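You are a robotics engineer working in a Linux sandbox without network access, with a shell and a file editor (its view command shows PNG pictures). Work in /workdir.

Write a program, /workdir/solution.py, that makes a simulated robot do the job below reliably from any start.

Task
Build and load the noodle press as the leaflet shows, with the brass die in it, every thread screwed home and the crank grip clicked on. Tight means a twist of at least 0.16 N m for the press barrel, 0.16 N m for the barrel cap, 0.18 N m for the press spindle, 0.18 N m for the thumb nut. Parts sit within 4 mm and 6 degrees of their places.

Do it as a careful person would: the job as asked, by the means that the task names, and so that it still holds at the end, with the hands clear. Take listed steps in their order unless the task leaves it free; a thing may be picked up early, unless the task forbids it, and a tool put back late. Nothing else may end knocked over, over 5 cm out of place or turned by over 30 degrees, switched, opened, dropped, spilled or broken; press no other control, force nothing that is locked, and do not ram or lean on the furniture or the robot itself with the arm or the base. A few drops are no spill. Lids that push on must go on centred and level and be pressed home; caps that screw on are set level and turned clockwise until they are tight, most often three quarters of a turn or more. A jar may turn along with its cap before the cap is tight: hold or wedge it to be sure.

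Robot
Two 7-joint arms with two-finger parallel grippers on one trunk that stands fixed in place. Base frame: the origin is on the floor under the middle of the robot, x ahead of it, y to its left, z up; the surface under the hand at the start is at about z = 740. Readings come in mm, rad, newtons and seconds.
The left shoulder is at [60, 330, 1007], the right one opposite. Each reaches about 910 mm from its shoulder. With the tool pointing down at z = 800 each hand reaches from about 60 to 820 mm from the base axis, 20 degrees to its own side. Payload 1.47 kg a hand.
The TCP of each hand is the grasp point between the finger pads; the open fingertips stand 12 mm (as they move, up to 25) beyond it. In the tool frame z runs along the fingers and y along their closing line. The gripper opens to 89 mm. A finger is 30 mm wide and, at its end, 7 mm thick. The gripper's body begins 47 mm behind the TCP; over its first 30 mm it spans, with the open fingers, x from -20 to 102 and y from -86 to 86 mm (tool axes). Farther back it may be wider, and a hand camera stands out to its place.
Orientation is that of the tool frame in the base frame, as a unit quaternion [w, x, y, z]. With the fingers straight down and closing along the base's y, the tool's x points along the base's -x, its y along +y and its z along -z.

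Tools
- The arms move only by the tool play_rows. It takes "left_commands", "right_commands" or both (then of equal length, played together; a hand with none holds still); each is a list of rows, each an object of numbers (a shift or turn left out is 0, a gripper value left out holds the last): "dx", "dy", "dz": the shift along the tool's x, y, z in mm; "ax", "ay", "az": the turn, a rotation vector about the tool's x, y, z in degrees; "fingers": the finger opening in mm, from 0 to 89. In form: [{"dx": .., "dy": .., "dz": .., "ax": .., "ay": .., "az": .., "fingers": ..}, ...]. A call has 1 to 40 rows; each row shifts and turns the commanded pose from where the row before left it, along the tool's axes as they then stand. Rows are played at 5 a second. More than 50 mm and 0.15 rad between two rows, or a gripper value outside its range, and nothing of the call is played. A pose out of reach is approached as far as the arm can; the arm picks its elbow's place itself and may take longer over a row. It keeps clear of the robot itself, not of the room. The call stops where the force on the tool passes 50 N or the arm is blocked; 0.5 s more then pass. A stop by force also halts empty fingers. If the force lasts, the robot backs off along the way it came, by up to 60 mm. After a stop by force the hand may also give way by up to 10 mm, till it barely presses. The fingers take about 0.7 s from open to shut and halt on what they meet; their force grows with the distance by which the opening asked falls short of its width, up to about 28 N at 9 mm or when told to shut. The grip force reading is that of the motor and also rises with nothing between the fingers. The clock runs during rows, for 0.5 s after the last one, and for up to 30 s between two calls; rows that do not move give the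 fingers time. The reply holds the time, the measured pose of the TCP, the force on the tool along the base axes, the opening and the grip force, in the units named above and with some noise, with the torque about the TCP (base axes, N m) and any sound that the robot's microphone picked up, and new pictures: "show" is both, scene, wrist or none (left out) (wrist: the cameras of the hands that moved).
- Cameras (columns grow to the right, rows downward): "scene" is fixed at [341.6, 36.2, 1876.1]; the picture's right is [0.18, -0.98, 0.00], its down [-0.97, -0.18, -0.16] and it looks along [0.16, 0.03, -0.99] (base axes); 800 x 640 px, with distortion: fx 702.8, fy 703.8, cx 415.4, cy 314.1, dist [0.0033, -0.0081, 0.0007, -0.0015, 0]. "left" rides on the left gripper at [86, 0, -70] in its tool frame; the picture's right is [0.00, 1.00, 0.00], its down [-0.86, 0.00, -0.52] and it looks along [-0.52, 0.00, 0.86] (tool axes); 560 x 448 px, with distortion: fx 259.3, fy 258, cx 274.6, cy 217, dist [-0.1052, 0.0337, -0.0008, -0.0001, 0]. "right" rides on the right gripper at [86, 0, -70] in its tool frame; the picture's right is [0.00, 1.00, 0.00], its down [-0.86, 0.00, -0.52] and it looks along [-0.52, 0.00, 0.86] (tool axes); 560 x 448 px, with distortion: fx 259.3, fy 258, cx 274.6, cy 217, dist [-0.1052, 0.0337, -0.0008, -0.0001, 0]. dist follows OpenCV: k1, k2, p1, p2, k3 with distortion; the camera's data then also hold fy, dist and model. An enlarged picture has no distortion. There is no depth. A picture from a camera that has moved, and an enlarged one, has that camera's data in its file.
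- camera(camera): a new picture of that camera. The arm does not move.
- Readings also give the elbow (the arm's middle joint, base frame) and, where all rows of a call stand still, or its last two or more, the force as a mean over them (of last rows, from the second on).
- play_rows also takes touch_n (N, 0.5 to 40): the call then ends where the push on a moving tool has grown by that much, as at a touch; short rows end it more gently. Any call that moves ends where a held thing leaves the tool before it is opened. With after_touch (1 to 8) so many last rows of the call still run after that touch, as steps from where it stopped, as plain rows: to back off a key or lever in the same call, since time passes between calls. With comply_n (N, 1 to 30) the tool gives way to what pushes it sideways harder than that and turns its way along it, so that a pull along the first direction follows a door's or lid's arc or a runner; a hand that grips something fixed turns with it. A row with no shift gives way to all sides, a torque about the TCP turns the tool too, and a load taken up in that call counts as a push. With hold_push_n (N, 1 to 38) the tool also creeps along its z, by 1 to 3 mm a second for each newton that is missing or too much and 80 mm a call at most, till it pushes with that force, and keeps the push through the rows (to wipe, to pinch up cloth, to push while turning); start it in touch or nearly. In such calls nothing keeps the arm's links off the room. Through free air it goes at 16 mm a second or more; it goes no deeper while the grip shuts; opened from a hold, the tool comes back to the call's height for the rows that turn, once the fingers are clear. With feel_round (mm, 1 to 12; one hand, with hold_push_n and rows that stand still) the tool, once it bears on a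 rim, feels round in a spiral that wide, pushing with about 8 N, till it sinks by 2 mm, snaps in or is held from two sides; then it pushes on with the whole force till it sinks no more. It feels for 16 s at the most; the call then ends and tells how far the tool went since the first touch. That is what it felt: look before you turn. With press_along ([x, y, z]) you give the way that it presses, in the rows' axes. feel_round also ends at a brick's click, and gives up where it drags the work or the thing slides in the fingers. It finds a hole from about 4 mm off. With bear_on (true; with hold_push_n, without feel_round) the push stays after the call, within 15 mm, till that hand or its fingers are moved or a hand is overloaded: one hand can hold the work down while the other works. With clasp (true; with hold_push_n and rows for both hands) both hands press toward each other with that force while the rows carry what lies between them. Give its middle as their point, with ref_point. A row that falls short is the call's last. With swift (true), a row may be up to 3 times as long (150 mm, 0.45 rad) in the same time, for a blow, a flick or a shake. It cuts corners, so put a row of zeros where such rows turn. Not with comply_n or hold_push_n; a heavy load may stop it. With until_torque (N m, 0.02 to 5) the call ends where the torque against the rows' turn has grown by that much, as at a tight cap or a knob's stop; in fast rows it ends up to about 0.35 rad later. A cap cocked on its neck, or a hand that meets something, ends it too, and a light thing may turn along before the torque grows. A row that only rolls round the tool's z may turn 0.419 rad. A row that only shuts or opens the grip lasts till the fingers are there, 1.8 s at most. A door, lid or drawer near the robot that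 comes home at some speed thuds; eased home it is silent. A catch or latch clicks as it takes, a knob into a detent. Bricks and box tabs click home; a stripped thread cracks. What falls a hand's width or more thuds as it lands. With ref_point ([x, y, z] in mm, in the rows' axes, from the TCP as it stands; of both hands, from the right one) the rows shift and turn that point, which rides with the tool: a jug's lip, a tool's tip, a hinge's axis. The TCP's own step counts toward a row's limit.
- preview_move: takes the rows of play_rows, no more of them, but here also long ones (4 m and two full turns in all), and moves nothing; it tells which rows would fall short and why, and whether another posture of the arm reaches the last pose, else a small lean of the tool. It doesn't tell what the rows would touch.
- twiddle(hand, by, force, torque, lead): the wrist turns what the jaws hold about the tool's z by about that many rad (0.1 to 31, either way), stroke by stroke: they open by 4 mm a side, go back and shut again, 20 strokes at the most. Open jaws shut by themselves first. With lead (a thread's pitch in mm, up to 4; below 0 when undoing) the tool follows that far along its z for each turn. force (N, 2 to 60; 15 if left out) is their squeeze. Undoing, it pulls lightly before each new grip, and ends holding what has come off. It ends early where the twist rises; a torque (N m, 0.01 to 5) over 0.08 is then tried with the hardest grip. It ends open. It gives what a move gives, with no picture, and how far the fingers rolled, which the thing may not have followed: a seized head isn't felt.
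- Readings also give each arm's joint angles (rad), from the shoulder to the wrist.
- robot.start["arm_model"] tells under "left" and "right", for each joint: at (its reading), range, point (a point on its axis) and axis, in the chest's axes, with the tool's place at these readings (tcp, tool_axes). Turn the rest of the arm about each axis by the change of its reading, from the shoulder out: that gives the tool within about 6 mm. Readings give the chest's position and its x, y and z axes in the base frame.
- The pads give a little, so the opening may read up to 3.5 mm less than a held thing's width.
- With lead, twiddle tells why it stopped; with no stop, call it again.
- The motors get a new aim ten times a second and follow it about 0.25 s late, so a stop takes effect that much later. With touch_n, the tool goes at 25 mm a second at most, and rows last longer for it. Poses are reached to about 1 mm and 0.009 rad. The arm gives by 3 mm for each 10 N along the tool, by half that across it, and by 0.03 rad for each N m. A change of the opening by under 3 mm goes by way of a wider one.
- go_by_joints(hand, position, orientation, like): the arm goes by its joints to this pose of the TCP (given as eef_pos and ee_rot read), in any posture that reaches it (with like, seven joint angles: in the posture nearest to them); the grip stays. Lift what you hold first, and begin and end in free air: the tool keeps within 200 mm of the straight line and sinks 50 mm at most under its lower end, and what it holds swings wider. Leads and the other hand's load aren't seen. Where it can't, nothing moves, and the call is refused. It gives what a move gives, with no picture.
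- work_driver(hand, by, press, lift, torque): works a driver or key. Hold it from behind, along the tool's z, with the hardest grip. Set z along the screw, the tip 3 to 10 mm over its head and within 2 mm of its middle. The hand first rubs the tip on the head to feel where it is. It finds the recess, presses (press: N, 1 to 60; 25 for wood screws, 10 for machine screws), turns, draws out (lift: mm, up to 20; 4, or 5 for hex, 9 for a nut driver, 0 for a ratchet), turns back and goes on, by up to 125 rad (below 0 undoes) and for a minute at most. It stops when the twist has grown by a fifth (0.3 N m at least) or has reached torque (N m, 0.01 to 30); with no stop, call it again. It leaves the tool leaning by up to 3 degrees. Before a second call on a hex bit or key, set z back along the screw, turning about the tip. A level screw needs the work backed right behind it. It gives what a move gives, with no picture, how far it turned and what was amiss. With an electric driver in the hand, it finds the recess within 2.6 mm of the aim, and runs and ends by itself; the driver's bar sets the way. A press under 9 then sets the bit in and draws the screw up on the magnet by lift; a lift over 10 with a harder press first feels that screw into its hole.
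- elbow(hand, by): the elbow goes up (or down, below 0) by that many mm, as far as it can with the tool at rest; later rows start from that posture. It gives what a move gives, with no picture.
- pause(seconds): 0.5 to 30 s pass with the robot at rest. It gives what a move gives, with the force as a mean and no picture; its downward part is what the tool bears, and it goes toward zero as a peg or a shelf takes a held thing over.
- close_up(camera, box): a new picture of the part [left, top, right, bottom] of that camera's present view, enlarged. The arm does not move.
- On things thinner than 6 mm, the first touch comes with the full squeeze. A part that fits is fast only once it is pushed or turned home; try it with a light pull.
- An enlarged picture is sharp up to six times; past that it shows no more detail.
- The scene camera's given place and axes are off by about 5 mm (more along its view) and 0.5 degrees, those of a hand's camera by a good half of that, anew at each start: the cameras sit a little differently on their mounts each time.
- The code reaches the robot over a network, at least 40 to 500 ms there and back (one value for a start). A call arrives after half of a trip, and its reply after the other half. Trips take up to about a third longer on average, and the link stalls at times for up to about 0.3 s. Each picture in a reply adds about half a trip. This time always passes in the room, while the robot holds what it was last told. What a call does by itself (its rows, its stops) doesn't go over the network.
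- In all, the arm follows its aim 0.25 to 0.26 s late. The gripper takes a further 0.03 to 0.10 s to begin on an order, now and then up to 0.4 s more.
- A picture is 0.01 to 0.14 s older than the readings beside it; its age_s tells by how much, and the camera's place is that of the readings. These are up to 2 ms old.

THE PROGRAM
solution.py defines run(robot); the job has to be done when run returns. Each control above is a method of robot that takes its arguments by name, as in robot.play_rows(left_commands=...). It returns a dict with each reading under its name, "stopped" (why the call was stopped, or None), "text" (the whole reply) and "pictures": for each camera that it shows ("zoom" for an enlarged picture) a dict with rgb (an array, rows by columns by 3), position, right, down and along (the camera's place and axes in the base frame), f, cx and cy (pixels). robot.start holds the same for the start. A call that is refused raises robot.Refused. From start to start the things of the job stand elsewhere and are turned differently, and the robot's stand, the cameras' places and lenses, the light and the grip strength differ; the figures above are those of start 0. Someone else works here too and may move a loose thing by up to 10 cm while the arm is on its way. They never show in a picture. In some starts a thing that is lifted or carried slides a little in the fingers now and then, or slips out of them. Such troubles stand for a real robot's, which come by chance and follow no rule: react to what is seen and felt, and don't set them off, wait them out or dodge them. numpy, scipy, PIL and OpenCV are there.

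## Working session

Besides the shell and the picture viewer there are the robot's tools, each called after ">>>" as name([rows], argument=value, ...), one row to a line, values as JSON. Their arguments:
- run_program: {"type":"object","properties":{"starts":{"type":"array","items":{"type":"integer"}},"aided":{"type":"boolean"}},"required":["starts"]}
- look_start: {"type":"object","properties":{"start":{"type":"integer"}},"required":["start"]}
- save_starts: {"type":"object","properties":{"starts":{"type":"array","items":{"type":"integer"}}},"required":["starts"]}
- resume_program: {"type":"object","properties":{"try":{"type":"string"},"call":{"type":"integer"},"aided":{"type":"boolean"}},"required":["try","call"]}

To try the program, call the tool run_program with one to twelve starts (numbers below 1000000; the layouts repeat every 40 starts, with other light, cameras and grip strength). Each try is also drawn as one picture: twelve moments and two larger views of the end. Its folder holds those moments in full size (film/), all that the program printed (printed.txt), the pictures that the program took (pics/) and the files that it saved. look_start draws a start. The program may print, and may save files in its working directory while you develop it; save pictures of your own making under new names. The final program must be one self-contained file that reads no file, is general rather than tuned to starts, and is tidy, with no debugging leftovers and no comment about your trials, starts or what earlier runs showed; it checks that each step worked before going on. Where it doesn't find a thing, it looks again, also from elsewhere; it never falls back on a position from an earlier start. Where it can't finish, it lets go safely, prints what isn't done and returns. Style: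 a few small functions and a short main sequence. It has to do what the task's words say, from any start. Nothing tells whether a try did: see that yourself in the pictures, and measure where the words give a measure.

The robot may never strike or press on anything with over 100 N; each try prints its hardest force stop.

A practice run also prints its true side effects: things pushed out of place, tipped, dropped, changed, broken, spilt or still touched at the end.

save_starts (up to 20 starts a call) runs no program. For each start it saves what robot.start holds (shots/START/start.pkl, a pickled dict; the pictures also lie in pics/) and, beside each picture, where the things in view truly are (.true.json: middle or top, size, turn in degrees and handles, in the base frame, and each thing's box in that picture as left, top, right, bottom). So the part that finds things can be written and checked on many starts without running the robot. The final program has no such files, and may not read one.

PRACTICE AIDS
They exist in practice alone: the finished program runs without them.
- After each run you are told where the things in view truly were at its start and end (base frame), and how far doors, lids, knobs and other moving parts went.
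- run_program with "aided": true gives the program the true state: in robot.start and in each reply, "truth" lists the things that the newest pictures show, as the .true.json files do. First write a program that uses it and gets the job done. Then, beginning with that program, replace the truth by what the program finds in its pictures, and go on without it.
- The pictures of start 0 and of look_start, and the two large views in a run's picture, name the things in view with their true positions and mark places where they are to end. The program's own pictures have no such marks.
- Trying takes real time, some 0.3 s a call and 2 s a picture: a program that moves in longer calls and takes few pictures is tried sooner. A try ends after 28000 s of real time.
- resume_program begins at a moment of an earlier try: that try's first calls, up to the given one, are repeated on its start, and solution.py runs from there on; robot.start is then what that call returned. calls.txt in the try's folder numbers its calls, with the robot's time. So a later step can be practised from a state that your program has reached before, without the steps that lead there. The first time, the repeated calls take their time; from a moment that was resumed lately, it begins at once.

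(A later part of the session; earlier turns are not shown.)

```bash
cd /workdir; cat src/c_vision.py src/d_arm.py
```

```text
# ---------------------------------------------------------------- seeing

def first(items):
    return items[0]


def best_of(matches, count):
    return sorted(matches, key=first, reverse=True)[:count]


def round_brush(radius):
    return cv2.getStructuringElement(cv2.MORPH_ELLIPSE, (2 * radius + 1,) * 2)


def table_colour(picture):
    rgb = picture["rgb"][::3, ::3].reshape(-1, 3) + 4.0
    return np.median(rgb[(rgb[:, 1] > np.maximum(rgb[:, 0], 40)) & (rgb[:, 1] > 1.1 * rgb[:, 2])], 0)


def sort_colours(rgb, table):
    """Masks by colour name, and the brightness; both are judged against the table's colour."""
    red, light, blue = np.moveaxis(np.log((np.maximum(rgb, 0) + 4) / table), -1, 0)
    red, blue = red - light, blue - light
    black = (light < -1.05) & (red < 0.4)
    grey = (red > -0.03) & (red < 0.28) & (red + blue > 0.12) & ~black
    brass = (blue < -0.5) & (red > 0.1) & (red < 0.3 - 0.12 * blue) & ~black
    scarlet = red > 0.7 - 0.15 * blue
    masks = dict(
        table=(abs(red) < 0.08) & (blue > -0.6) & (blue < 0.12) & ~grey & ~black,
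        wood=(red > 0.35) & (blue < -0.2) & ~brass & ~scarlet,
        beech=(red > 0.25) & (red < 0.58) & (blue < -0.15) & (light > -0.45) & ~brass,
        blue=(blue > 0.2) & (red < 0.05), green=(red < -0.25) & (blue < 0),
        grey=grey, black=black, steel=grey | black, brass=brass, red=scarlet)
    return masks, np.float32(np.nan_to_num(light))


def grain(image):
    """At each edge of an image, a unit vector with twice the edge's angle; elsewhere about zero."""
    across, down = (cv2.Sobel(np.float32(image), -1, *order, scale=1 / 8) for order in ((1, 0), (0, 1)))
    slope = np.nan_to_num(np.atleast_3d(across + 1j * down))
    vector = (slope ** 2).sum(-1) / ((abs(slope) ** 2).sum(-1) + 0.04 ** 2)
    return np.dstack([vector.real, vector.imag])


class View:
    """A picture with its camera's pose, which `mount` corrects; the shape `screen` hides a part of it."""

    def __init__(self, picture, mount=np.eye(4), screen=(), table=None):
        self.picture, self.screen = picture, screen
        self.table = table_colour(picture) if table is None else table
        self.given = frame(picture["position"])
        self.given[:3, :3] = np.transpose([picture[k] for k in ("right", "down", "along")])
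        self.pose = self.given @ mount

    def pixels(self, points):
        lens = self.picture
        local = apply(np.linalg.inv(self.pose), points)
        depth = np.maximum(local[..., 2], 0.5 * length(local[..., :2]) + 1e-6)
        x, y = local[..., 0] / depth, local[..., 1] / depth
        k1, k2, p1, p2, k3 = lens.get("dist", np.zeros(5))
        r2 = x * x + y * y
        scale = 1 + r2 * (k1 + r2 * (k2 + r2 * k3))
        u = x * scale + 2 * p1 * x * y + p2 * (r2 + 2 * x * x)
        v = y * scale + 2 * p2 * x * y + p1 * (r2 + 2 * y * y)
        return np.stack([lens["f"] * u + lens["cx"], lens.get("fy", lens["f"]) * v + lens["cy"]], -1)

    def paint(self, shape, project=None, size=None):
        """A picture of the shape's piece numbers; -1 is the background."""
        canvas = np.full(size or self.picture["rgb"].shape[:2], -1, np.int16)
        distance = [length(points.mean(0) - self.pose[:3, 3]) for _, points in shape]
        for i in np.argsort(distance)[::-1]:
            corners = np.clip((project or self.pixels)(shape[i][1]), -3000, 3000)
            cv2.fillConvexPoly(canvas, cv2.convexHull(np.int32(corners * 16)), int(i), shift=4)
        return canvas

    def cover(self, shape):
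        return cv2.dilate(np.uint8(self.paint(shape) >= 0), round_brush(int(self.picture["f"] / 100))) > 0

    def covered(self):
        return self.cover(self.screen)

    def edges(self, shape):
        """Points on the pieces' visible outlines, their normals, and the colours inside and outside."""
        pieces, found = self.paint(shape), []
        for i, (_, corners) in enumerate(shape):
            hull = cv2.convexHull(np.float32(self.pixels(corners)), returnPoints=False)[:, 0]
            loop = corners[np.append(hull, hull[0])]
            run = np.append(0, np.cumsum(length(np.diff(self.pixels(loop), axis=0))))
            steps = np.linspace(0, run[-1], max(12, int(run[-1] / 4)), endpoint=False)
            points = np.transpose([np.interp(steps, run, axis) for axis in loop.T])
            spots = self.pixels(points)
            normals = (np.roll(spots, -1, 0) - np.roll(spots, 1, 0))[:, ::-1] * (1, -1)
            normals /= length(normals)[:, None] + 1e-9
            inside, outside = (map_coordinates(pieces, (spots + by * normals).T[::-1], order=0, cval=-1)
                               for by in (-1.5, 2.5))
            shown = (inside == i) & ~map_coordinates(self.covered, spots.T[::-1], order=0)
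            found.append([values[shown] for values in (points, normals, inside, outside)])
        points, normals, inside, outside = map(np.concatenate, zip(*found))
        names = np.array([colour for colour, _ in shape] + [""])
        return points, normals, names[inside], names[outside]

    def evidence(self, points, normals, inside, outside, offsets):
        """How clear an edge of the right colours lies at these offsets in pixels along each normal."""
        where = np.float32(self.pixels(points)[:, None] + offsets[:, None] * normals[:, None])
        smooth = cv2.GaussianBlur(np.float32(self.picture["rgb"]), (0, 0), 0.7)
        lines = cv2.remap(smooth, where, None, cv2.INTER_CUBIC, borderMode=cv2.BORDER_REPLICATE)
        slope = length(gaussian_filter1d(lines, 1.5, axis=1, order=1))
        peaks = (slope > np.roll(slope, 1, 1)) & (slope >= np.roll(slope, -1, 1))
        peaks = peaks * slope ** 2 / (slope ** 2 + 2.0 ** 2)
        for colour, mask in sort_colours(lines, self.table)[0].items():
            inner, outer = (inside == colour)[:, None], (outside == colour)[:, None]
            agrees = (np.roll(mask, 5, 1) == inner) & (np.roll(mask, -5, 1) == outer)
            peaks = np.where((inner | outer) & ~agrees, 0.4 * peaks, peaks)
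        return peaks


def refine(views, shape, pose, spans, pivot=None):
    """Fits the shape's outlines to the edges in the views: (share of them found, pose).

    `spans` tells how far it may shift along and turn about the axes of the frame `pivot`."""
    pivot = frame(pose[:3, 3]) if pivot is None else pivot
    free = np.diag(np.array(spans, float))[np.flatnonzero(spans)]
    count = min(41, int(5000 ** (1 / len(free))) | 1)
    trials = np.array(list(itertools.product(np.linspace(-1, 1, count), repeat=len(free))))
    scale = np.mean([view.picture["f"] / length(apply(pose, middle(shape)) - view.pose[:3, 3]) for view in views])

    def motion(amounts):
        return pivot @ twist(amounts @ free) @ np.linalg.inv(pivot)

    def slopes_in(view, points, normals, *_):
        shifts = [view.pixels(apply(motion(0.1 * unit), points)) - view.pixels(points) for unit in np.eye(len(free))]
        return 10 * (shifts * normals).sum(-1).T

    for coarse in (True, True, False):
        outlines = [(view, view.edges(moved(shape, pose))) for view in views]
        outlines = [(view, outline) for view, outline in outlines if len(outline[0]) >= 10]
        if not outlines:
            return 0.0, pose
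        slopes = np.vstack([slopes_in(view, *outline) for view, outline in outlines])
        reach = int(abs(slopes).sum(1).max() + scale + 5)
        offsets = np.arange(-2 * reach, 2 * reach + 1) / 2
        edges = np.vstack([view.evidence(*outline, offsets) for view, outline in outlines])
        amounts = np.zeros(len(free))
        if coarse:
            blurred = gaussian_filter1d(edges, max(2, 0.8 * scale, 2 * abs(slopes).max() / count), axis=1)
            cells = np.int32(2 * (trials @ slopes.T + reach) + 0.5)
            amounts = trials[blurred[np.arange(len(slopes)), cells].sum(1).argmax()]
        for width in np.maximum(0.8, scale * np.repeat([0.6, 0.4], 5)):
            pull = edges * np.exp(-0.5 * ((offsets - (slopes @ amounts)[:, None]) / width) ** 2)
            weights, aims = pull.max(1), pull @ offsets / (pull.sum(1) + 1e-9)
            stiffness = (slopes.T * weights) @ slopes + 10 * width ** 2 * np.eye(len(free))
            amounts = np.linalg.solve(stiffness, (slopes.T * weights) @ aims)
        pose = motion(amounts) @ pose
    return weights.mean(), pose


class Plan:
    """A view, less what `hidden` covers, redrawn as a map of the plane at a level and sorted into colours."""
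    AREA, CELL = np.array([[180, -690], [1080, 690]]), 1.5

    def __init__(self, view, hidden=(), level=TABLE):
        self.view, self.level = view, level
        cells = np.meshgrid(*[np.arange(*span, self.CELL) for span in self.AREA.T])
        where = np.float32(view.pixels(np.dstack([*cells, np.full_like(cells[0], level)])))
        rgb = np.where(view.cover([*view.screen, *hidden])[..., None], np.nan, np.float32(view.picture["rgb"]))
        rgb = cv2.remap(rgb, where, None, cv2.INTER_LINEAR, borderValue=(np.nan,) * 3)
        masks, light = sort_colours(rgb, view.table)
        layers = {name: np.uint8(mask) for name, mask in masks.items()}
        small, white = round_brush(2), masks["grey"] & (light > 0)
        inside = cv2.erode(cv2.morphologyEx(layers["grey"], cv2.MORPH_CLOSE, small), small)
        marked = cv2.dilate((cv2.morphologyEx(light, cv2.MORPH_BLACKHAT, small) > 0.16) & inside, round_brush(6))
        self.layers = layers | dict(
            slotted=marked & (white | inside), plain=white & (1 - marked), grain=grain(np.log(rgb + 25)),
            mirror=np.float32(0.6 * masks["table"] + masks["steel"]),
            ground=np.uint8(masks["table"] | masks["wood"] & ~masks["beech"] | masks["green"]),
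            hole=np.uint8(light < cv2.GaussianBlur(light, (0, 0), 6) - 0.15))

    def cells(self, points):
        """Where these points appear in the map."""
        eye = self.view.pose[:3, 3]
        rays = points - eye
        places = eye[:2] + rays[..., :2] * (eye[2] - self.level) / np.maximum(-rays[..., 2:], 20)
        return (places - self.AREA[0]) / self.CELL

    def scores(self, shape, margin):
        """How well the shape's colours and outlines match, up to 1, at each shift by up to `margin` cells."""
        outline = self.cells(points_of(shape))
        low = outline.min(0).astype(int) - 6
        size = outline.max(0).astype(int) + 7 - low
        if size.max() > 400:
            return np.zeros((2 * margin + 1,) * 2)
        pieces = self.view.paint(shape, lambda points: self.cells(points) - low, tuple(size[::-1]))
        body = np.uint8(pieces >= 0)
        border = cv2.dilate(body, round_brush(5)) - cv2.dilate(body, round_brush(1))
        masks = {}
        for i in np.unique(pieces)[1:]:
            masks[shape[i][0]] = masks.get(shape[i][0], False) | (pieces == i)

        def share(layer, mask):
            window = cv2.warpAffine(self.layers[layer], np.c_[np.eye(2), margin - low], tuple(size + 2 * margin))
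            return cv2.matchTemplate(window, mask.astype(window.dtype), cv2.TM_CCORR) / float((mask ** 2).sum())

        colours = np.average([share(*pair) for pair in masks.items()], 0, [mask.sum() ** 0.5 for mask in masks.values()])
        colours *= 0.3 + 0.7 * share("table" if "wood" in masks else "ground", border)
        return np.sqrt(np.maximum(colours, 0) * np.maximum(share("grain", grain(pieces)), 0))

    def slide(self, shape, pose, reach):
        """Slides the shape by up to `reach` to where it matches best: (score, pose)."""
        eye = self.view.pose[2, 3]
        gain = (eye - self.level) / max(eye - apply(pose, middle(shape))[2], 20) / self.CELL
        margin = int(reach * gain)
        _, best, _, cell = cv2.minMaxLoc(self.scores(moved(shape, pose), margin))
        return best, frame((*(np.array(cell) - margin) / gain, 0)) @ pose

    def search(self, shape, rests, tile=90):
        """The best matches of a shape on the table; `rests` are its possible poses at x = y = 0."""
        window, centre = (int(1.5 * tile / self.CELL),) * 2, middle(shape)
        main = next(colour for colour, _ in shape if colour != "mirror")
        likely = np.minimum(cv2.blur(np.float32(self.layers[main]), window) / 0.006,
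                            cv2.blur(np.float32(self.layers["ground"]), window) / 0.25)
        found = []
        for spot in itertools.product(*[np.arange(low + tile / 2, high, tile) for low, high in self.AREA.T]):
            poses = [frame((*spot, 0)) @ rest for rest in rests]
            if map_coordinates(likely, self.cells(apply(poses[0], centre))[::-1, None], order=0)[0] > 1:
                found += best_of([self.slide(shape, pose, 0.6 * tile) for pose in poses], 1)
        for turn in (8, 3) if len(rests) > 1 else (0,):
            found = [max((self.slide(shape, turned(pose, centre, yaw=by), 12) for by in {-turn, 0, turn}), key=first)
                     for _, pose in best_of(found, 8)]
        return found

    def blocked(self, known):
        """The cells where something large, other than the known shape, hides the table."""
        table = self.layers["table"] | (self.view.paint(known, self.cells, self.layers["table"].shape) >= 0)
        other = 1 - cv2.morphologyEx(table, cv2.MORPH_OPEN, round_brush(6))
        large = cv2.morphologyEx(other, cv2.MORPH_OPEN, np.ones((53, 53), np.uint8))
        for _ in range(30):
            large = cv2.dilate(large, None) & other
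        return large


def triangulate(plans, shape, pose, reach):
    """Shifts the shape by up to `reach` each way to where it matches all plans best: (score, pose)."""
    shifts = reach * np.mgrid[-1:1:21j, -1:1:21j, -1:1:21j].reshape(3, -1).T
    place, total = apply(pose, middle(shape)), 0
    for plan in plans:
        moves = plan.cells(place + shifts) - plan.cells(place)
        margin = int(abs(moves).max()) + 1
        total += map_coordinates(plan.scores(moved(shape, pose), margin), (moves + margin).T[::-1], order=1)
    return total.max() / len(plans), frame(shifts[total.argmax()]) @ pose


def locate(views, shape, starts):
    """Finds a shape's place and attitude in views from several sides, from rough poses: (quality, pose)."""
    centre = middle(shape)
    plans = [Plan(view, level=apply(starts[0], centre)[2]) for view in views]
    found = [triangulate(plans, shape, pose, 30) for pose in starts]
    for step, count in ((20, 5), (20, 5), (10, 4), (10, 4), (5, 3), (5, 3)):
        turns = [{}] + [{axis: by} for axis in ("yaw", "pitch", "roll") for by in (-step, step)]
        found = [max((triangulate(plans, shape, turned(pose, centre, **turn), 10) for turn in turns), key=first)
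                 for _, pose in best_of(found, count)]
    fits = []
    for score, pose in found:
        quality, pose = refine(views, shape, pose, (2, 2, 2, 4, 4, 4), frame(apply(pose, centre)))
        fits.append((np.sqrt(score * quality), pose))
    return max(fits, key=first)
# ---------------------------------------------------------------- the arms
# A stance is the vector (x, y, z, yaw, tilt, lean) of a tool. With all angles 0 its fingers point
# down and its camera lies toward +x; tilt turns it about the closing line and lifts the camera.

def tools(stances):
    """The tool poses of one or many stances."""
    flat = np.reshape(stances, (-1, 6))
    poses = np.tile(np.eye(4), (len(flat), 1, 1))
    poses[:, :3, :3] = Rotation.from_euler("ZYX", flat[:, 3:] * (1, -1, 1) + (0, 0, 180), degrees=True).as_matrix()
    poses[:, :3, 3] = flat[:, :3]
    return poses.reshape(*np.shape(stances)[:-1], 4, 4)


def stance_of(tool):
    yaw, pitch, roll = Rotation.from_matrix(tool[:3, :3]).as_euler("ZYX", degrees=True)
    return np.append(tool[:3, 3], (yaw, -pitch, wrap(roll - 180)))


def holding(point, place, angles):
    """The stance with these angles that brings a point of the tool to a place."""
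    return np.append(place - apply(tools((0, 0, 0, *angles)), point), angles)


def raised(stance, height):
    return stance + (0, 0, height, 0, 0, 0)


def between(start, goal, step, turn=7.0):
    """Evenly spaced stances from just after `start` up to `goal`."""
    way = goal - start
    count = int(max(length(way[:3]) / step, length(way[3:]) / turn)) + 1
    return np.linspace(start, goal, count + 1)[1:]


def row(start, goal, share=1.0):
    """The row that leads from one tool pose to another, or that share of it."""
    step = np.linalg.inv(start) @ goal
    amounts = np.append(step[:3, 3], Rotation.from_matrix(step[:3, :3]).as_rotvec(degrees=True))
    return dict(zip(("dx", "dy", "dz", "ax", "ay", "az"), (share * amounts).tolist()))


def fingertip(opening):
    """How far the fingertips stand beyond the TCP."""
    return np.sqrt(55 ** 2 - (opening / 2 - 9) ** 2) - 29.7


def hand_shape(opening):
    """Blocks that enclose the hand, in the tool's frame."""
    tip, inner = fingertip(opening), opening / 2
    shape = (block("hand", (-29, 29), (-54, 54), (-44, -75)) + block("hand", (-40, 40), (-54, 54), (-75, -150))
             + block("hand", (-64, -35), (-22, 22), (-77, -125)) + block("hand", (40, 114), (-22, 22), (-64, -140))
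             + block("hand", (-48, 48), (-48, 48), (-150, -290)))
    for side in (-1, 1):
        shape += block("hand", (-15, 15), (side * inner, side * (inner + 7)), (tip, tip - 14))
        shape += block("hand", (-15, 15), (side * inner, side * (inner + 13)), (tip - 14, tip - 40))
        links = [(inner, tip - 40), (0, -50), (inner + 16, tip - 38), (min(inner + 60, 95), tip - 78)]
        shape += [("hand", np.array([(x, side * y, z) for x in (-18, 18) for y, z in links]))]
    return shape


@functools.cache
def hand_points(opening):
    """Points that cover the hand's surface."""
    found = []
    for _, corners in hand_shape(opening):
        box = corners.reshape(2, 2, 2, 3)
        counts = [int(length(np.diff(box, axis=i)).max() / gap) + 2 for i, gap in enumerate((11, 11, 22))]
        grid = zoom(box, (*np.divide(counts, 2), 1), order=1)
        skin = np.ones(counts, bool)
        skin[1:-1, 1:-1, 1:-1] = False
        found.append(grid[skin])
    return np.vstack(found)


class Arm:
    def __init__(self, robot, side):
        start = robot.start
        self.robot, self.side, self.sign = robot, side, 1 if side == "left" else -1
        self.shoulder = np.add(start["chest position"], start["arm_model"][side]["point"][0])
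        self.parking = np.array([180, 470 * self.sign, 1150, 120 * self.sign, 0, 0], float)
        self.mount = np.eye(4)      # the correction of its camera's pose
        self.stand = None           # the stand's pose as this arm measures it
        self.load = None            # its hold on a part
        self.note(start, anew=True)
        self.whole = View(start["pictures"][side])
        self.camera = np.linalg.inv(self.tool) @ self.whole.given

    def note(self, reply, anew=False):
        """Takes in the readings; `anew` if the commanded pose has become the measured one."""
        self.opening, self.elbow = reply[self.side + "_opening"], reply[self.side + "_elbow"]
        self.tool = frame(reply[self.side + "_eef_pos"])
        self.tool[:3, :3] = Rotation.from_quat(np.roll(reply[self.side + "_ee_rot"], -1)).as_matrix()
        if anew:
            self.stance = stance_of(self.tool)
            wrist = self.bearing(self.stance) + self.sign * np.degrees(reply[self.side + "_joint angles"][6])
            self.stance[3] = wrist + wrap(self.stance[3] - wrist)

    def bearing(self, places):
        return heading((places[..., :3] - self.shoulder).T)

    def unwound(self, stance):
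        """The same stance with its yaw in the wrist's range."""
        bearing = self.bearing(stance)
        return np.array([*stance[:3], bearing + wrap(stance[3] - bearing), *stance[4:]])

    def wrists(self, stances):
        """The two centres of the wrist: on the tool's axis, and at the end of the forearm."""
        poses = tools(stances)
        along = poses[:, :3, 2]
        outer = poses[:, :3, 3] - 247 * along
        across = np.cross(along, np.cross(outer - self.shoulder, along))
        return outer, outer - 76 * across / length(across)[:, None]

    def strain(self, stances):
        """How near these stances come to the arm's limits; over 1 is out of reach."""
        outer, inner = self.wrists(stances)
        span = length(inner - self.shoulder)
        roll = np.arccos(np.clip(((outer - inner) * tools(stances)[:, :3, 0]).sum(1) / 76, -1, 1))
        wound = np.maximum(np.degrees(roll), abs(stances[:, 3] - self.bearing(stances)))
        return max(span.max() / 641, 230 / span.min(), wound.max() / 150)

    def body(self, stances, opening, load=NOTHING):
        """Points on the hand, its load and the forearm's underside, at all these stances."""
        poses = tools(stances)
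        hand = np.vstack([hand_points(round(opening)), load]) @ poses[:, :3, :3].mT + poses[:, None, :3, 3]
        outer, inner = self.wrists(stances)
        span = length(inner - self.shoulder)[:, None]
        ahead = (inner - self.shoulder) / span
        aside = np.cross(UP, ahead) / length(ahead[:, :2])[:, None]
        foot = (span ** 2 + 297 ** 2 - 351 ** 2) / (2 * span)
        elbow = self.shoulder + foot * ahead + np.sqrt(np.maximum(297 ** 2 - foot ** 2, 0)) * np.cross(ahead, aside)
        spine = np.vstack([np.linspace(elbow, inner, 16), np.linspace(inner, outer, 4)]) - 60 * UP
        forearm = spine + np.linspace(-80, 80, 9)[:, None, None, None] * aside
        return np.vstack([hand.reshape(-1, 3), forearm.reshape(-1, 3)])

    def play(self, rows, **options):
        """Plays rows; tells whether a touch that was asked for ended them."""
        reply = self.robot.play_rows(**{self.side + "_commands": rows}, **options)
        self.note(reply)
        why = "out of reach" if "out of reach" in reply["text"] else reply["stopped"]
        if why or "hold_push_n" in options:
            self.note(self.robot.play_rows(**{self.side + "_commands": [{}]}), anew=True)
        if self.load and self.opening < self.load.width - 5:
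            hold, self.load = self.load, None
            for _ in range(3):      # the robot halts the next calls too, until the fingers are open
                self.note(self.robot.play_rows(**{self.side + "_commands": [{"fingers": hold.width + 5}]}), anew=True)
            raise Trouble(f"the {hold.name} slipped out of the fingers")
        if why and (not options or "reach" in why or "left the tool" in why):
            raise Trouble(f"the {self.side} arm was stopped: {why}")
        return bool(why)

    def move(self, *goals, step=40.0, **options):
        """Goes through the stances in straight legs; tells whether a touch ended it."""
        path = [self.stance]
        for goal in goals:
            path += [*between(path[-1], goal, step), goal]
        poses = tools(np.array(path))
        rows = [row(a, b) for a, b in zip(poses, poses[1:])]
        for start in range(0, len(rows), 40):
            if self.play(rows[start:start + 40], **options):
                return True
        self.stance = path[-1]
        return False

    def unfold(self):
        """Takes the posture, elbow up, in which the arm can swing across the whole table."""
        place, turn = [300, 330 * self.sign, 1150], Rotation.from_matrix(tools(np.zeros(6))[:3, :3])
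        self.note(self.robot.go_by_joints(hand=self.side, position=place, orientation=np.roll(turn.as_quat(), 1).tolist(),
                                          like=[0, -0.7, 0, 2.1, 0, 1.6, 0]), anew=True)

    def rise(self, height):
        """Goes straight up to a height, as far as the arm reaches."""
        way = between(self.stance, raised(self.stance, max(height - self.stance[2], 0)), 20)
        self.move([self.stance, *(stance for stance in way if self.strain(stance[None]) < 1)][-1], step=15)

    def settle(self, goal, point=(0, 0, 0), tolerance=0.4, step=10.0):
        """Goes to a stance nearby and corrects until this point of the tool is in its place."""
        self.move(goal, step=step)
        for _ in range(6):
            miss = apply(tools(goal), point) - apply(self.tool, point)
            if length(miss * (1, 1, 0.5)) < tolerance:
                break
            self.play([row(self.tool, tools(goal), 0.7), {}])

    def fingers(self, opening):
        self.play([{"fingers": float(min(opening, 89))}])

    def view(self, around=None, screen=()):
        """A new picture of the hand's camera: whole, or enlarged about some points."""
        if around is None:
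            picture = self.robot.camera(camera=self.side)["pictures"][self.side]
        else:
            self.whole.pose = self.tool @ self.camera @ self.mount
            spots, limit = self.whole.pixels(around), np.array(self.whole.picture["rgb"].shape[1::-1])
            size = limit * np.clip((np.ptp(spots, axis=0) / limit).max() + 0.1, 0.2, 1)
            corner = np.clip((spots.min(0) + spots.max(0) - size) / 2, 0, limit - size)
            box = [int(value) for value in (*corner, *(corner + size))]
            picture = self.robot.close_up(camera=self.side, box=box)["pictures"]["zoom"]
        shape = hand_shape(self.opening)
        return View(picture, self.mount, [*moved(shape[:1] + shape[5:], self.tool), *screen], self.whole.table)

    def shape(self):
        """Pieces that enclose the whole arm."""
        joints = [self.shoulder, self.elbow, apply(self.tool, (0, 0, -250))]
        rings = [ring(90, z, x, y) for x, y, z in joints]
        return moved(hand_shape(self.opening), self.tool) + [("arm", np.vstack(rings[i:i + 2])) for i in (0, 1)]
```

```bash
cd /workdir; cat src/e_plan.py src/f_bench.py
```

```text
# ---------------------------------------------------------------- finding room

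TRAVEL_GAP = 16                 # the room kept on the way
GAPS = (12, 8, 5, 2)            # the room that is tried for beside the hand at work
SLACK = 12                      # by how much the fingers are opened wider than a part


class Relief:
    """A height map of a shape and of `walls`, which are heights in the cells of a Plan."""
    CORNER, SIZE, CELL = np.array([0, -900]), (900, 620), 2.0

    def __init__(self, shape, walls, target=()):
        onto = np.c_[np.eye(2) * Plan.CELL, Plan.AREA[0] - self.CORNER] / self.CELL
        heights = np.maximum(self.drawn(shape), cv2.warpAffine(walls, onto, self.SIZE[::-1], flags=cv2.INTER_NEAREST))
        own = self.drawn(target)
        self.maps = {gap: np.maximum(cv2.dilate(heights, round_brush(round(gap / self.CELL))), own) for gap in GAPS}
        brush = round_brush(round(TRAVEL_GAP / self.CELL))
        self.maps[TRAVEL_GAP] = cv2.dilate(heights, brush) + TRAVEL_GAP

    @classmethod
    def drawn(cls, shape):
        heights = np.full(cls.SIZE, TABLE, np.float32)
        for _, points in sorted(shape, key=lambda piece: piece[1][:, 2].max()):
            hull = cv2.convexHull(np.int32(np.round((points[:, :2] - cls.CORNER) / cls.CELL)))
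            cv2.fillConvexPoly(heights, hull, float(points[:, 2].max()))
        return heights

    @classmethod
    def read(cls, heights, points):
        columns, rows = np.int32((points[:, :2] - cls.CORNER) / cls.CELL + 0.5).T
        return heights[np.clip(rows, 0, cls.SIZE[0] - 1), np.clip(columns, 0, cls.SIZE[1] - 1)]

    def clear(self, points, gap=TRAVEL_GAP):
        return bool((points[:, 2] > self.read(self.maps[gap], points)).all())


@dataclass
class Approach:
    """A stance at work, the stance above it from which the arm may travel, and how poor they are."""
    cost: float
    arm: Arm
    stance: np.ndarray
    hover: np.ndarray


def cost(option):
    return option.cost


def approach(arm, relief, stance, openings, least, load=NOTHING):
    """Rates going straight down to a stance, from at least `least` above it; None if it can't be done."""
    stance = arm.unwound(stance)
    if abs(stance[4]) > 66 or abs(stance[5]) > 35 or arm.strain(np.array([stance, raised(stance, least)])) > 1:
        return None
    if not relief.clear(arm.body(stance[None], min(openings)), GAPS[-1]):
        return None
    hovers = (raised(stance, least + extra) for extra in (0, 20, 40, 70, 100, 140, 190))
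    hover = next((h for h in hovers if relief.clear(arm.body(h[None], max(openings), load))), None)
    if hover is None or arm.strain(hover[None]) > 1:
        return None
    points = arm.body(between(hover, stance, 25), max(openings))
    gap = next((gap for gap in GAPS if relief.clear(points, gap)), None)
    if gap is None:
        return None
    return Approach(60 / gap + 0.4 * abs(stance[4]) + 1.5 * abs(stance[5]) + 0.03 * (hover[2] - stance[2])
                    + 0.03 * abs(stance[3] - arm.bearing(stance)) + 40 * max(0, arm.strain(hover[None]) - 0.9),
                    arm, stance, hover)


def route(arm, relief, goal, opening, load=NOTHING, start=None):
    """The shortest chain of straight legs to the goal that is free and in reach; None if there is none."""
    start = arm.stance if start is None else start
    stops = [start, goal]
    for end, height, inward in itertools.product((start, goal), (0, 50, 120, 200, 300), (0, 0.25)):
        stop = raised(end, height)
        stop[:2] += inward * (arm.shoulder[:2] - end[:2])
        stops.append(stop)
    for bearing, distance, z in itertools.product((-40, -10, 25), (380, 500), (950, 1120)):
        place = apply(frame(arm.shoulder, bearing * arm.sign), (distance, 0, 0))
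        stops.append(np.array([*place[:2], z, *(start[3:] + goal[3:]) / 2]))

    def effort(a, b):
        return max(length((stops[a] - stops[b])[:3]), 4 * length((stops[a] - stops[b])[3:])) + 60 * (a != b)

    def free(a, b):
        way = between(stops[a], stops[b], 22)
        if a == 0 and not length((stops[b] - start)[[0, 1, 3, 4, 5]]):
            way = way[-1:]      # straight up is always a way out
        return arm.strain(way) <= max(1, arm.strain(start[None])) and all(
            relief.clear(arm.body(part, opening, load)) for part in np.array_split(way, len(way) // 8 + 1))

    queue, reached = [(0.0, 0.0, [0])], set()
    while queue:
        _, spent, path = heapq.heappop(queue)
        if path[-1] in reached or len(path) > 1 and not free(*path[-2:]):
            continue
        if path[-1] == 1:
            return [stops[i] for i in path[1:]]
        reached.add(path[-1])
        for i in set(range(len(stops))) - reached:
            total = spent + effort(path[-1], i)
            heapq.heappush(queue, (total + effort(i, 1), total, path + [i]))
    return None


# ---------------------------------------------------------------- knowing the table

FAR = 740                       # the leaflet and the starch stand beyond this x
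ALL_ROUND = range(0, 360, 15)
SURE = {"stand": 0.5, "rack": 0.55, CRANK: 0.55, BARREL: 0.62}      # scores that need no second look


def rests(name, fallen=False):
    """The ways in which a thing stands on the table, or may lie there after a fall, as poses at x = y = 0."""
    turns = [(yaw, 0) for yaw in {"stand": (-8, 0, 8), "rack": ALL_ROUND, CRANK: ALL_ROUND}.get(name, (0,))]
    if fallen:
        rolls = {CRANK: (100, -100), BARREL: (95,), "press piston": (90, 128), "barrel cap": (90, 148)}.get(name, (90,))
        turns += [(0, 180), *itertools.product(ALL_ROUND, rolls)]
    return [resting(SHAPES[name], frame(yaw=yaw, roll=roll), (0, 0, TABLE)) for yaw, roll in turns]


def tidied(name, pose):
    """A measured pose in its plain form: exactly upright if it is nearly so, else tipped about its own y."""
    centre = middle(SHAPES[name])
    axis = pose[:3, 2] * (-1 if name in REVERSIBLE and slant(pose) > 90 else 1)
    tipped = np.degrees(np.arccos(np.clip(axis[2], -1, 1)))
    if name == CRANK and tipped > 3:
        return pose
    turn = frame(apply(pose, centre), heading(pose[:3, 0] if name == CRANK else axis), tipped * (tipped > 3))
    pose = turn @ frame(-centre)
    if tipped <= 3 and abs(pose[2, 3] - TABLE) < 2.5:
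        pose[2, 3] = TABLE
    return pose


def footprint(name, pose):
    return cv2.convexHull(np.float32(apply(pose, points_of(SHAPES[name]))[:, :2]))


def collide(one, other):
    """Whether two footprints share much of their room."""
    return cv2.intersectConvexConvex(one, other)[0] > 0.3 * min(cv2.contourArea(one), cv2.contourArea(other))


class Bench:
    """The arms, and where everything on the table is."""

    def __init__(self, robot):
        self.robot, self.arms = robot, [Arm(robot, side) for side in ("left", "right")]
        self.poses = {}
        self.offset = np.zeros(3)   # the correction of the fixed camera's place
        self.fitted = []            # the parts that are in their places
        self.racked = set(IN_RACK)  # the parts that still stand in the rack
        self.busy = None            # the part that is being handled
        self.turned = 0.0           # by how many rad it has been screwed
        x, y = np.meshgrid(*[np.arange(*span, Plan.CELL) for span in Plan.AREA.T])
        self.tall = np.uint8(x > FAR)               # where something tall may stand
        self.slopes = np.where(y > -200, 2.2, 100)  # the leaflet, on the left, leans back

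    def shape(self, names):
        return [piece for name in names if name in self.poses for piece in moved(SHAPES[name], self.poses[name])]

    def looks(self, name):
        """A thing's shape, with what stands in it."""
        inside = [moved(SHAPES[part], IN_RACK[part]) for part in self.racked if name == "rack"]
        return SHAPES[name] + [piece for shape in inside for piece in shape if piece[1][:, 2].max() > 30]

    def relief(self, target=None):
        """The height map of the table, in which a hand may come close to the target, or reach into the bowl."""
        tall = cv2.dilate(self.tall, round_brush(5))
        tall = np.float32(tall * np.minimum(TABLE + self.slopes * Plan.CELL * np.cumsum(tall, axis=1), 1020))
        walls = moved(WALLS, self.poses.get("stand", np.eye(4)))
        return Relief(self.shape(set(self.poses) - {target}) + walls, tall, self.shape({target} - {BOWL}))

    def nearest(self, place):
        return min(self.arms, key=lambda arm: length(arm.shoulder - place))

    def travel(self, arm, goal):
        """Takes an arm to a stance by a free way, with the other arm parked."""
        for other in self.arms:
            if other is not arm:
                self.park(other)
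        way = route(arm, self.relief(), arm.unwound(goal), arm.opening, arm.load.points() if arm.load else NOTHING)
        if way is None:
            raise Trouble(f"the {arm.side} arm has no free way")
        arm.move(*way)

    def park(self, arm):
        if length(arm.stance - arm.parking) > 10:
            arm.rise(TABLE + 200)
            self.travel(arm, arm.parking)

    def face(self, arm, place, point, turn):
        """Brings a point of the tool to a place; the hand stays farther off, or leans over, as much as it must."""
        relief, bearing = self.relief(), arm.bearing(place)
        for back, lean in sorted(itertools.product(range(0, 300, 20), range(0, 45, 4)), key=lambda by: by[0] + 6 * by[1]):
            tool = tools(holding(np.add(point, back * UP), np.zeros(3), (turn, 0, 0)))
            stance = arm.unwound(stance_of(frame(place, bearing, -lean) @ tool))
            if arm.strain(stance[None]) < 0.96 and relief.clear(arm.body(stance[None], arm.opening)):
                self.travel(arm, stance)
                return arm.play([{}])
        raise Trouble(f"the {arm.side} hand can't get a view")

    def overviews(self):
        """Views of the table: first the fixed camera's, then those of the hands from several sides."""
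        for arm in self.arms:
            self.park(arm)
        picture = self.robot.camera(camera="scene")["pictures"]["scene"]
        view = View(picture, screen=[piece for arm in self.arms for piece in arm.shape()])
        view.pose[:3, 3] += self.offset
        yield view
        for x, y, z, yaw in ((180, 470, 1150, 120), (470, 380, 1130, -125), (480, 200, 1150, 0)):
            for arm in self.arms:
                self.travel(arm, np.array([x, y * arm.sign, z, yaw * arm.sign, 0, 0]))
                yield arm.view()

    def survey(self, wanted):
        """Finds these things, which stand on the table, from as many views as it takes."""
        fixed = {name: pose for name, pose in self.poses.items() if name not in {*wanted, *self.racked}}
        sightings = []
        for view in self.overviews():
            plan = Plan(view, self.shape(self.fitted))
            for name in wanted:
                sightings += [(score, name, pose) for score, pose in plan.search(self.looks(name), rests(name))]
            poses, doubt = dict(fixed), False
            for score, name, pose in sorted(sightings, key=first, reverse=True):
                taken = any(collide(footprint(name, pose), footprint(*thing)) for thing in poses.items())
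                if score > 0.45 and name not in poses and not taken:
                    poses[name], doubt = pose, doubt or score < SURE.get(name, 0.65)
            self.learn(poses)
            self.tall &= plan.blocked(self.shape(self.poses))
            if set(wanted) <= set(poses) and not doubt:
                return
        if not set(wanted) <= set(self.poses):
            raise Trouble("not found: " + ", ".join(set(wanted) - set(self.poses)))

    def learn(self, poses):
        self.poses.update(poses)
        if "rack" in poses:
            self.poses.update({name: poses["rack"] @ IN_RACK[name] for name in self.racked})

    def standing(self):
        """The loose things that stand on the table."""
        return [name for name, pose in self.poses.items() if abs(pose[2, 3] - TABLE) < 0.5 and slant(pose) < 1]

    def update(self, view):
        """Corrects the places of the loose things that a view shows well."""
        plan = Plan(view)
        matches = {name: plan.slide(self.looks(name), self.poses[name], 22) for name in self.standing()}
        self.learn({name: pose for name, (score, pose) in matches.items() if score > SURE.get(name, 0.65) - 0.1})

    def perch(self, view, shape, pose):
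        """Moves a sighting on the table along its line of sight, onto what it would lie on."""
        place = apply(pose, middle(shape))
        ray = view.pose[:3, 3] - place
        shifts = np.arange(340, -1, -4)[:, None] * ray / ray[2]
        below = Relief.read(Relief.drawn(self.shape(self.poses)), place + shifts)
        return frame(shifts[np.argmax(below >= TABLE + shifts[:, 2])]) @ pose

    def inspect(self, name, pose):
        """Looks at a part that is roughly at this pose from three sides: (quality, pose)."""
        shape, views = SHAPES[name], []
        place = apply(pose, middle(shape))
        arm, reach = self.nearest(place), length(points_of(shape) - middle(shape)).max() + 25
        arm.fingers(89)
        for turn in (-105, 0, 105):
            self.face(arm, place, (-30, 0, 150), turn)
            views.append(arm.view(ring(reach, *place[[2, 0, 1]])))
        others = [frame(place - apply(rest, middle(shape))) @ rest for rest in rests(name, fallen=True)]
        return locate(views, shape, [pose] + others)

    def sightings(self, name, guesses):
        """Rough poses at which a part may lie: those on the open table, the guesses, those on other things."""
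        shape, known = SHAPES[name], [piece for piece in self.shape(self.poses) if piece[0] != "wood"]
        for view in self.overviews():
            for hidden in (known, ()):
                matches = best_of(Plan(view, hidden).search(shape, rests(name, fallen=True)), 3)
                yield from (self.perch(view, shape, pose) for score, pose in matches if score > 0.4)
                yield from guesses

    def find(self, name, guesses):
        """Searches for a part that may lie anywhere and anyhow, and returns its pose."""
        shape, centre, tried = SHAPES[name], middle(SHAPES[name]), []
        twins = [points.mean(0) for colour, points in self.shape(self.poses) if colour in dict(shape)]
        for pose in self.sightings(name, guesses):
            if all(length(apply(pose, centre) - place) > 25 for place in tried):
                tried.append(apply(pose, centre))
                quality, pose = self.inspect(name, pose)
                if quality > 0.42 and all(length(apply(pose, centre) - place) > 5 for place in twins):
                    return tidied(name, pose)
        raise Trouble(f"the {name} is nowhere to be seen")

    def calibrate(self, arm):
        """Works out the hand camera's true pose and the stand's from several views of the stand's screws."""
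        stand, sightings = self.poses["stand"], []
        for turn, *point in ((-125, -30, 70, 230), (-60, -20, -70, 170), (0, -40, 0, 230), (60, -20, 70, 170),
                             (125, -30, -70, 230)):
            self.face(arm, stand[:3, 3], point, turn)
            view = arm.view()
            plan = Plan(view)
            _, board = plan.slide(SHAPES["stand"], stand, 25)
            for screw in SCREWS:
                score, rough = plan.slide(screw, board, 12)
                quality, pose = refine([view], screw, rough, (2, 2, 0, 0, 0, 0))
                if score > 0.2 and quality > 0.5:
                    sightings.append((view, middle(screw), view.pixels(apply(pose, middle(screw)))))

        def misses(guess):
            found = [guess[:6] * np.repeat([0.02, 0.2], 3)]
            for view, point, pixel in sightings:
                view.pose, place = view.given @ twist(guess[:6]), apply(stand @ frame((*guess[6:8], 0), guess[8]), point)
                found.append((view.pixels(place) - pixel) * length(place - view.pose[:3, 3]) / view.picture["f"])
            return np.concatenate(found)

        fit = least_squares(misses, np.zeros(9), loss="soft_l1", f_scale=0.3)
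        if len(sightings) < 9 or np.median(abs(fit.fun)) > 0.5:
            raise Trouble(f"the {arm.side} camera did not see the stand well")
        arm.mount = twist(fit.x[:6])
        arm.stand = stand @ frame((*fit.x[6:8], 0), fit.x[8])
        shift = (arm.stand - stand)[:3, 3]
        self.offset += shift
        self.poses = {name: frame(shift) @ pose for name, pose in self.poses.items()} | {"stand": arm.stand}
```

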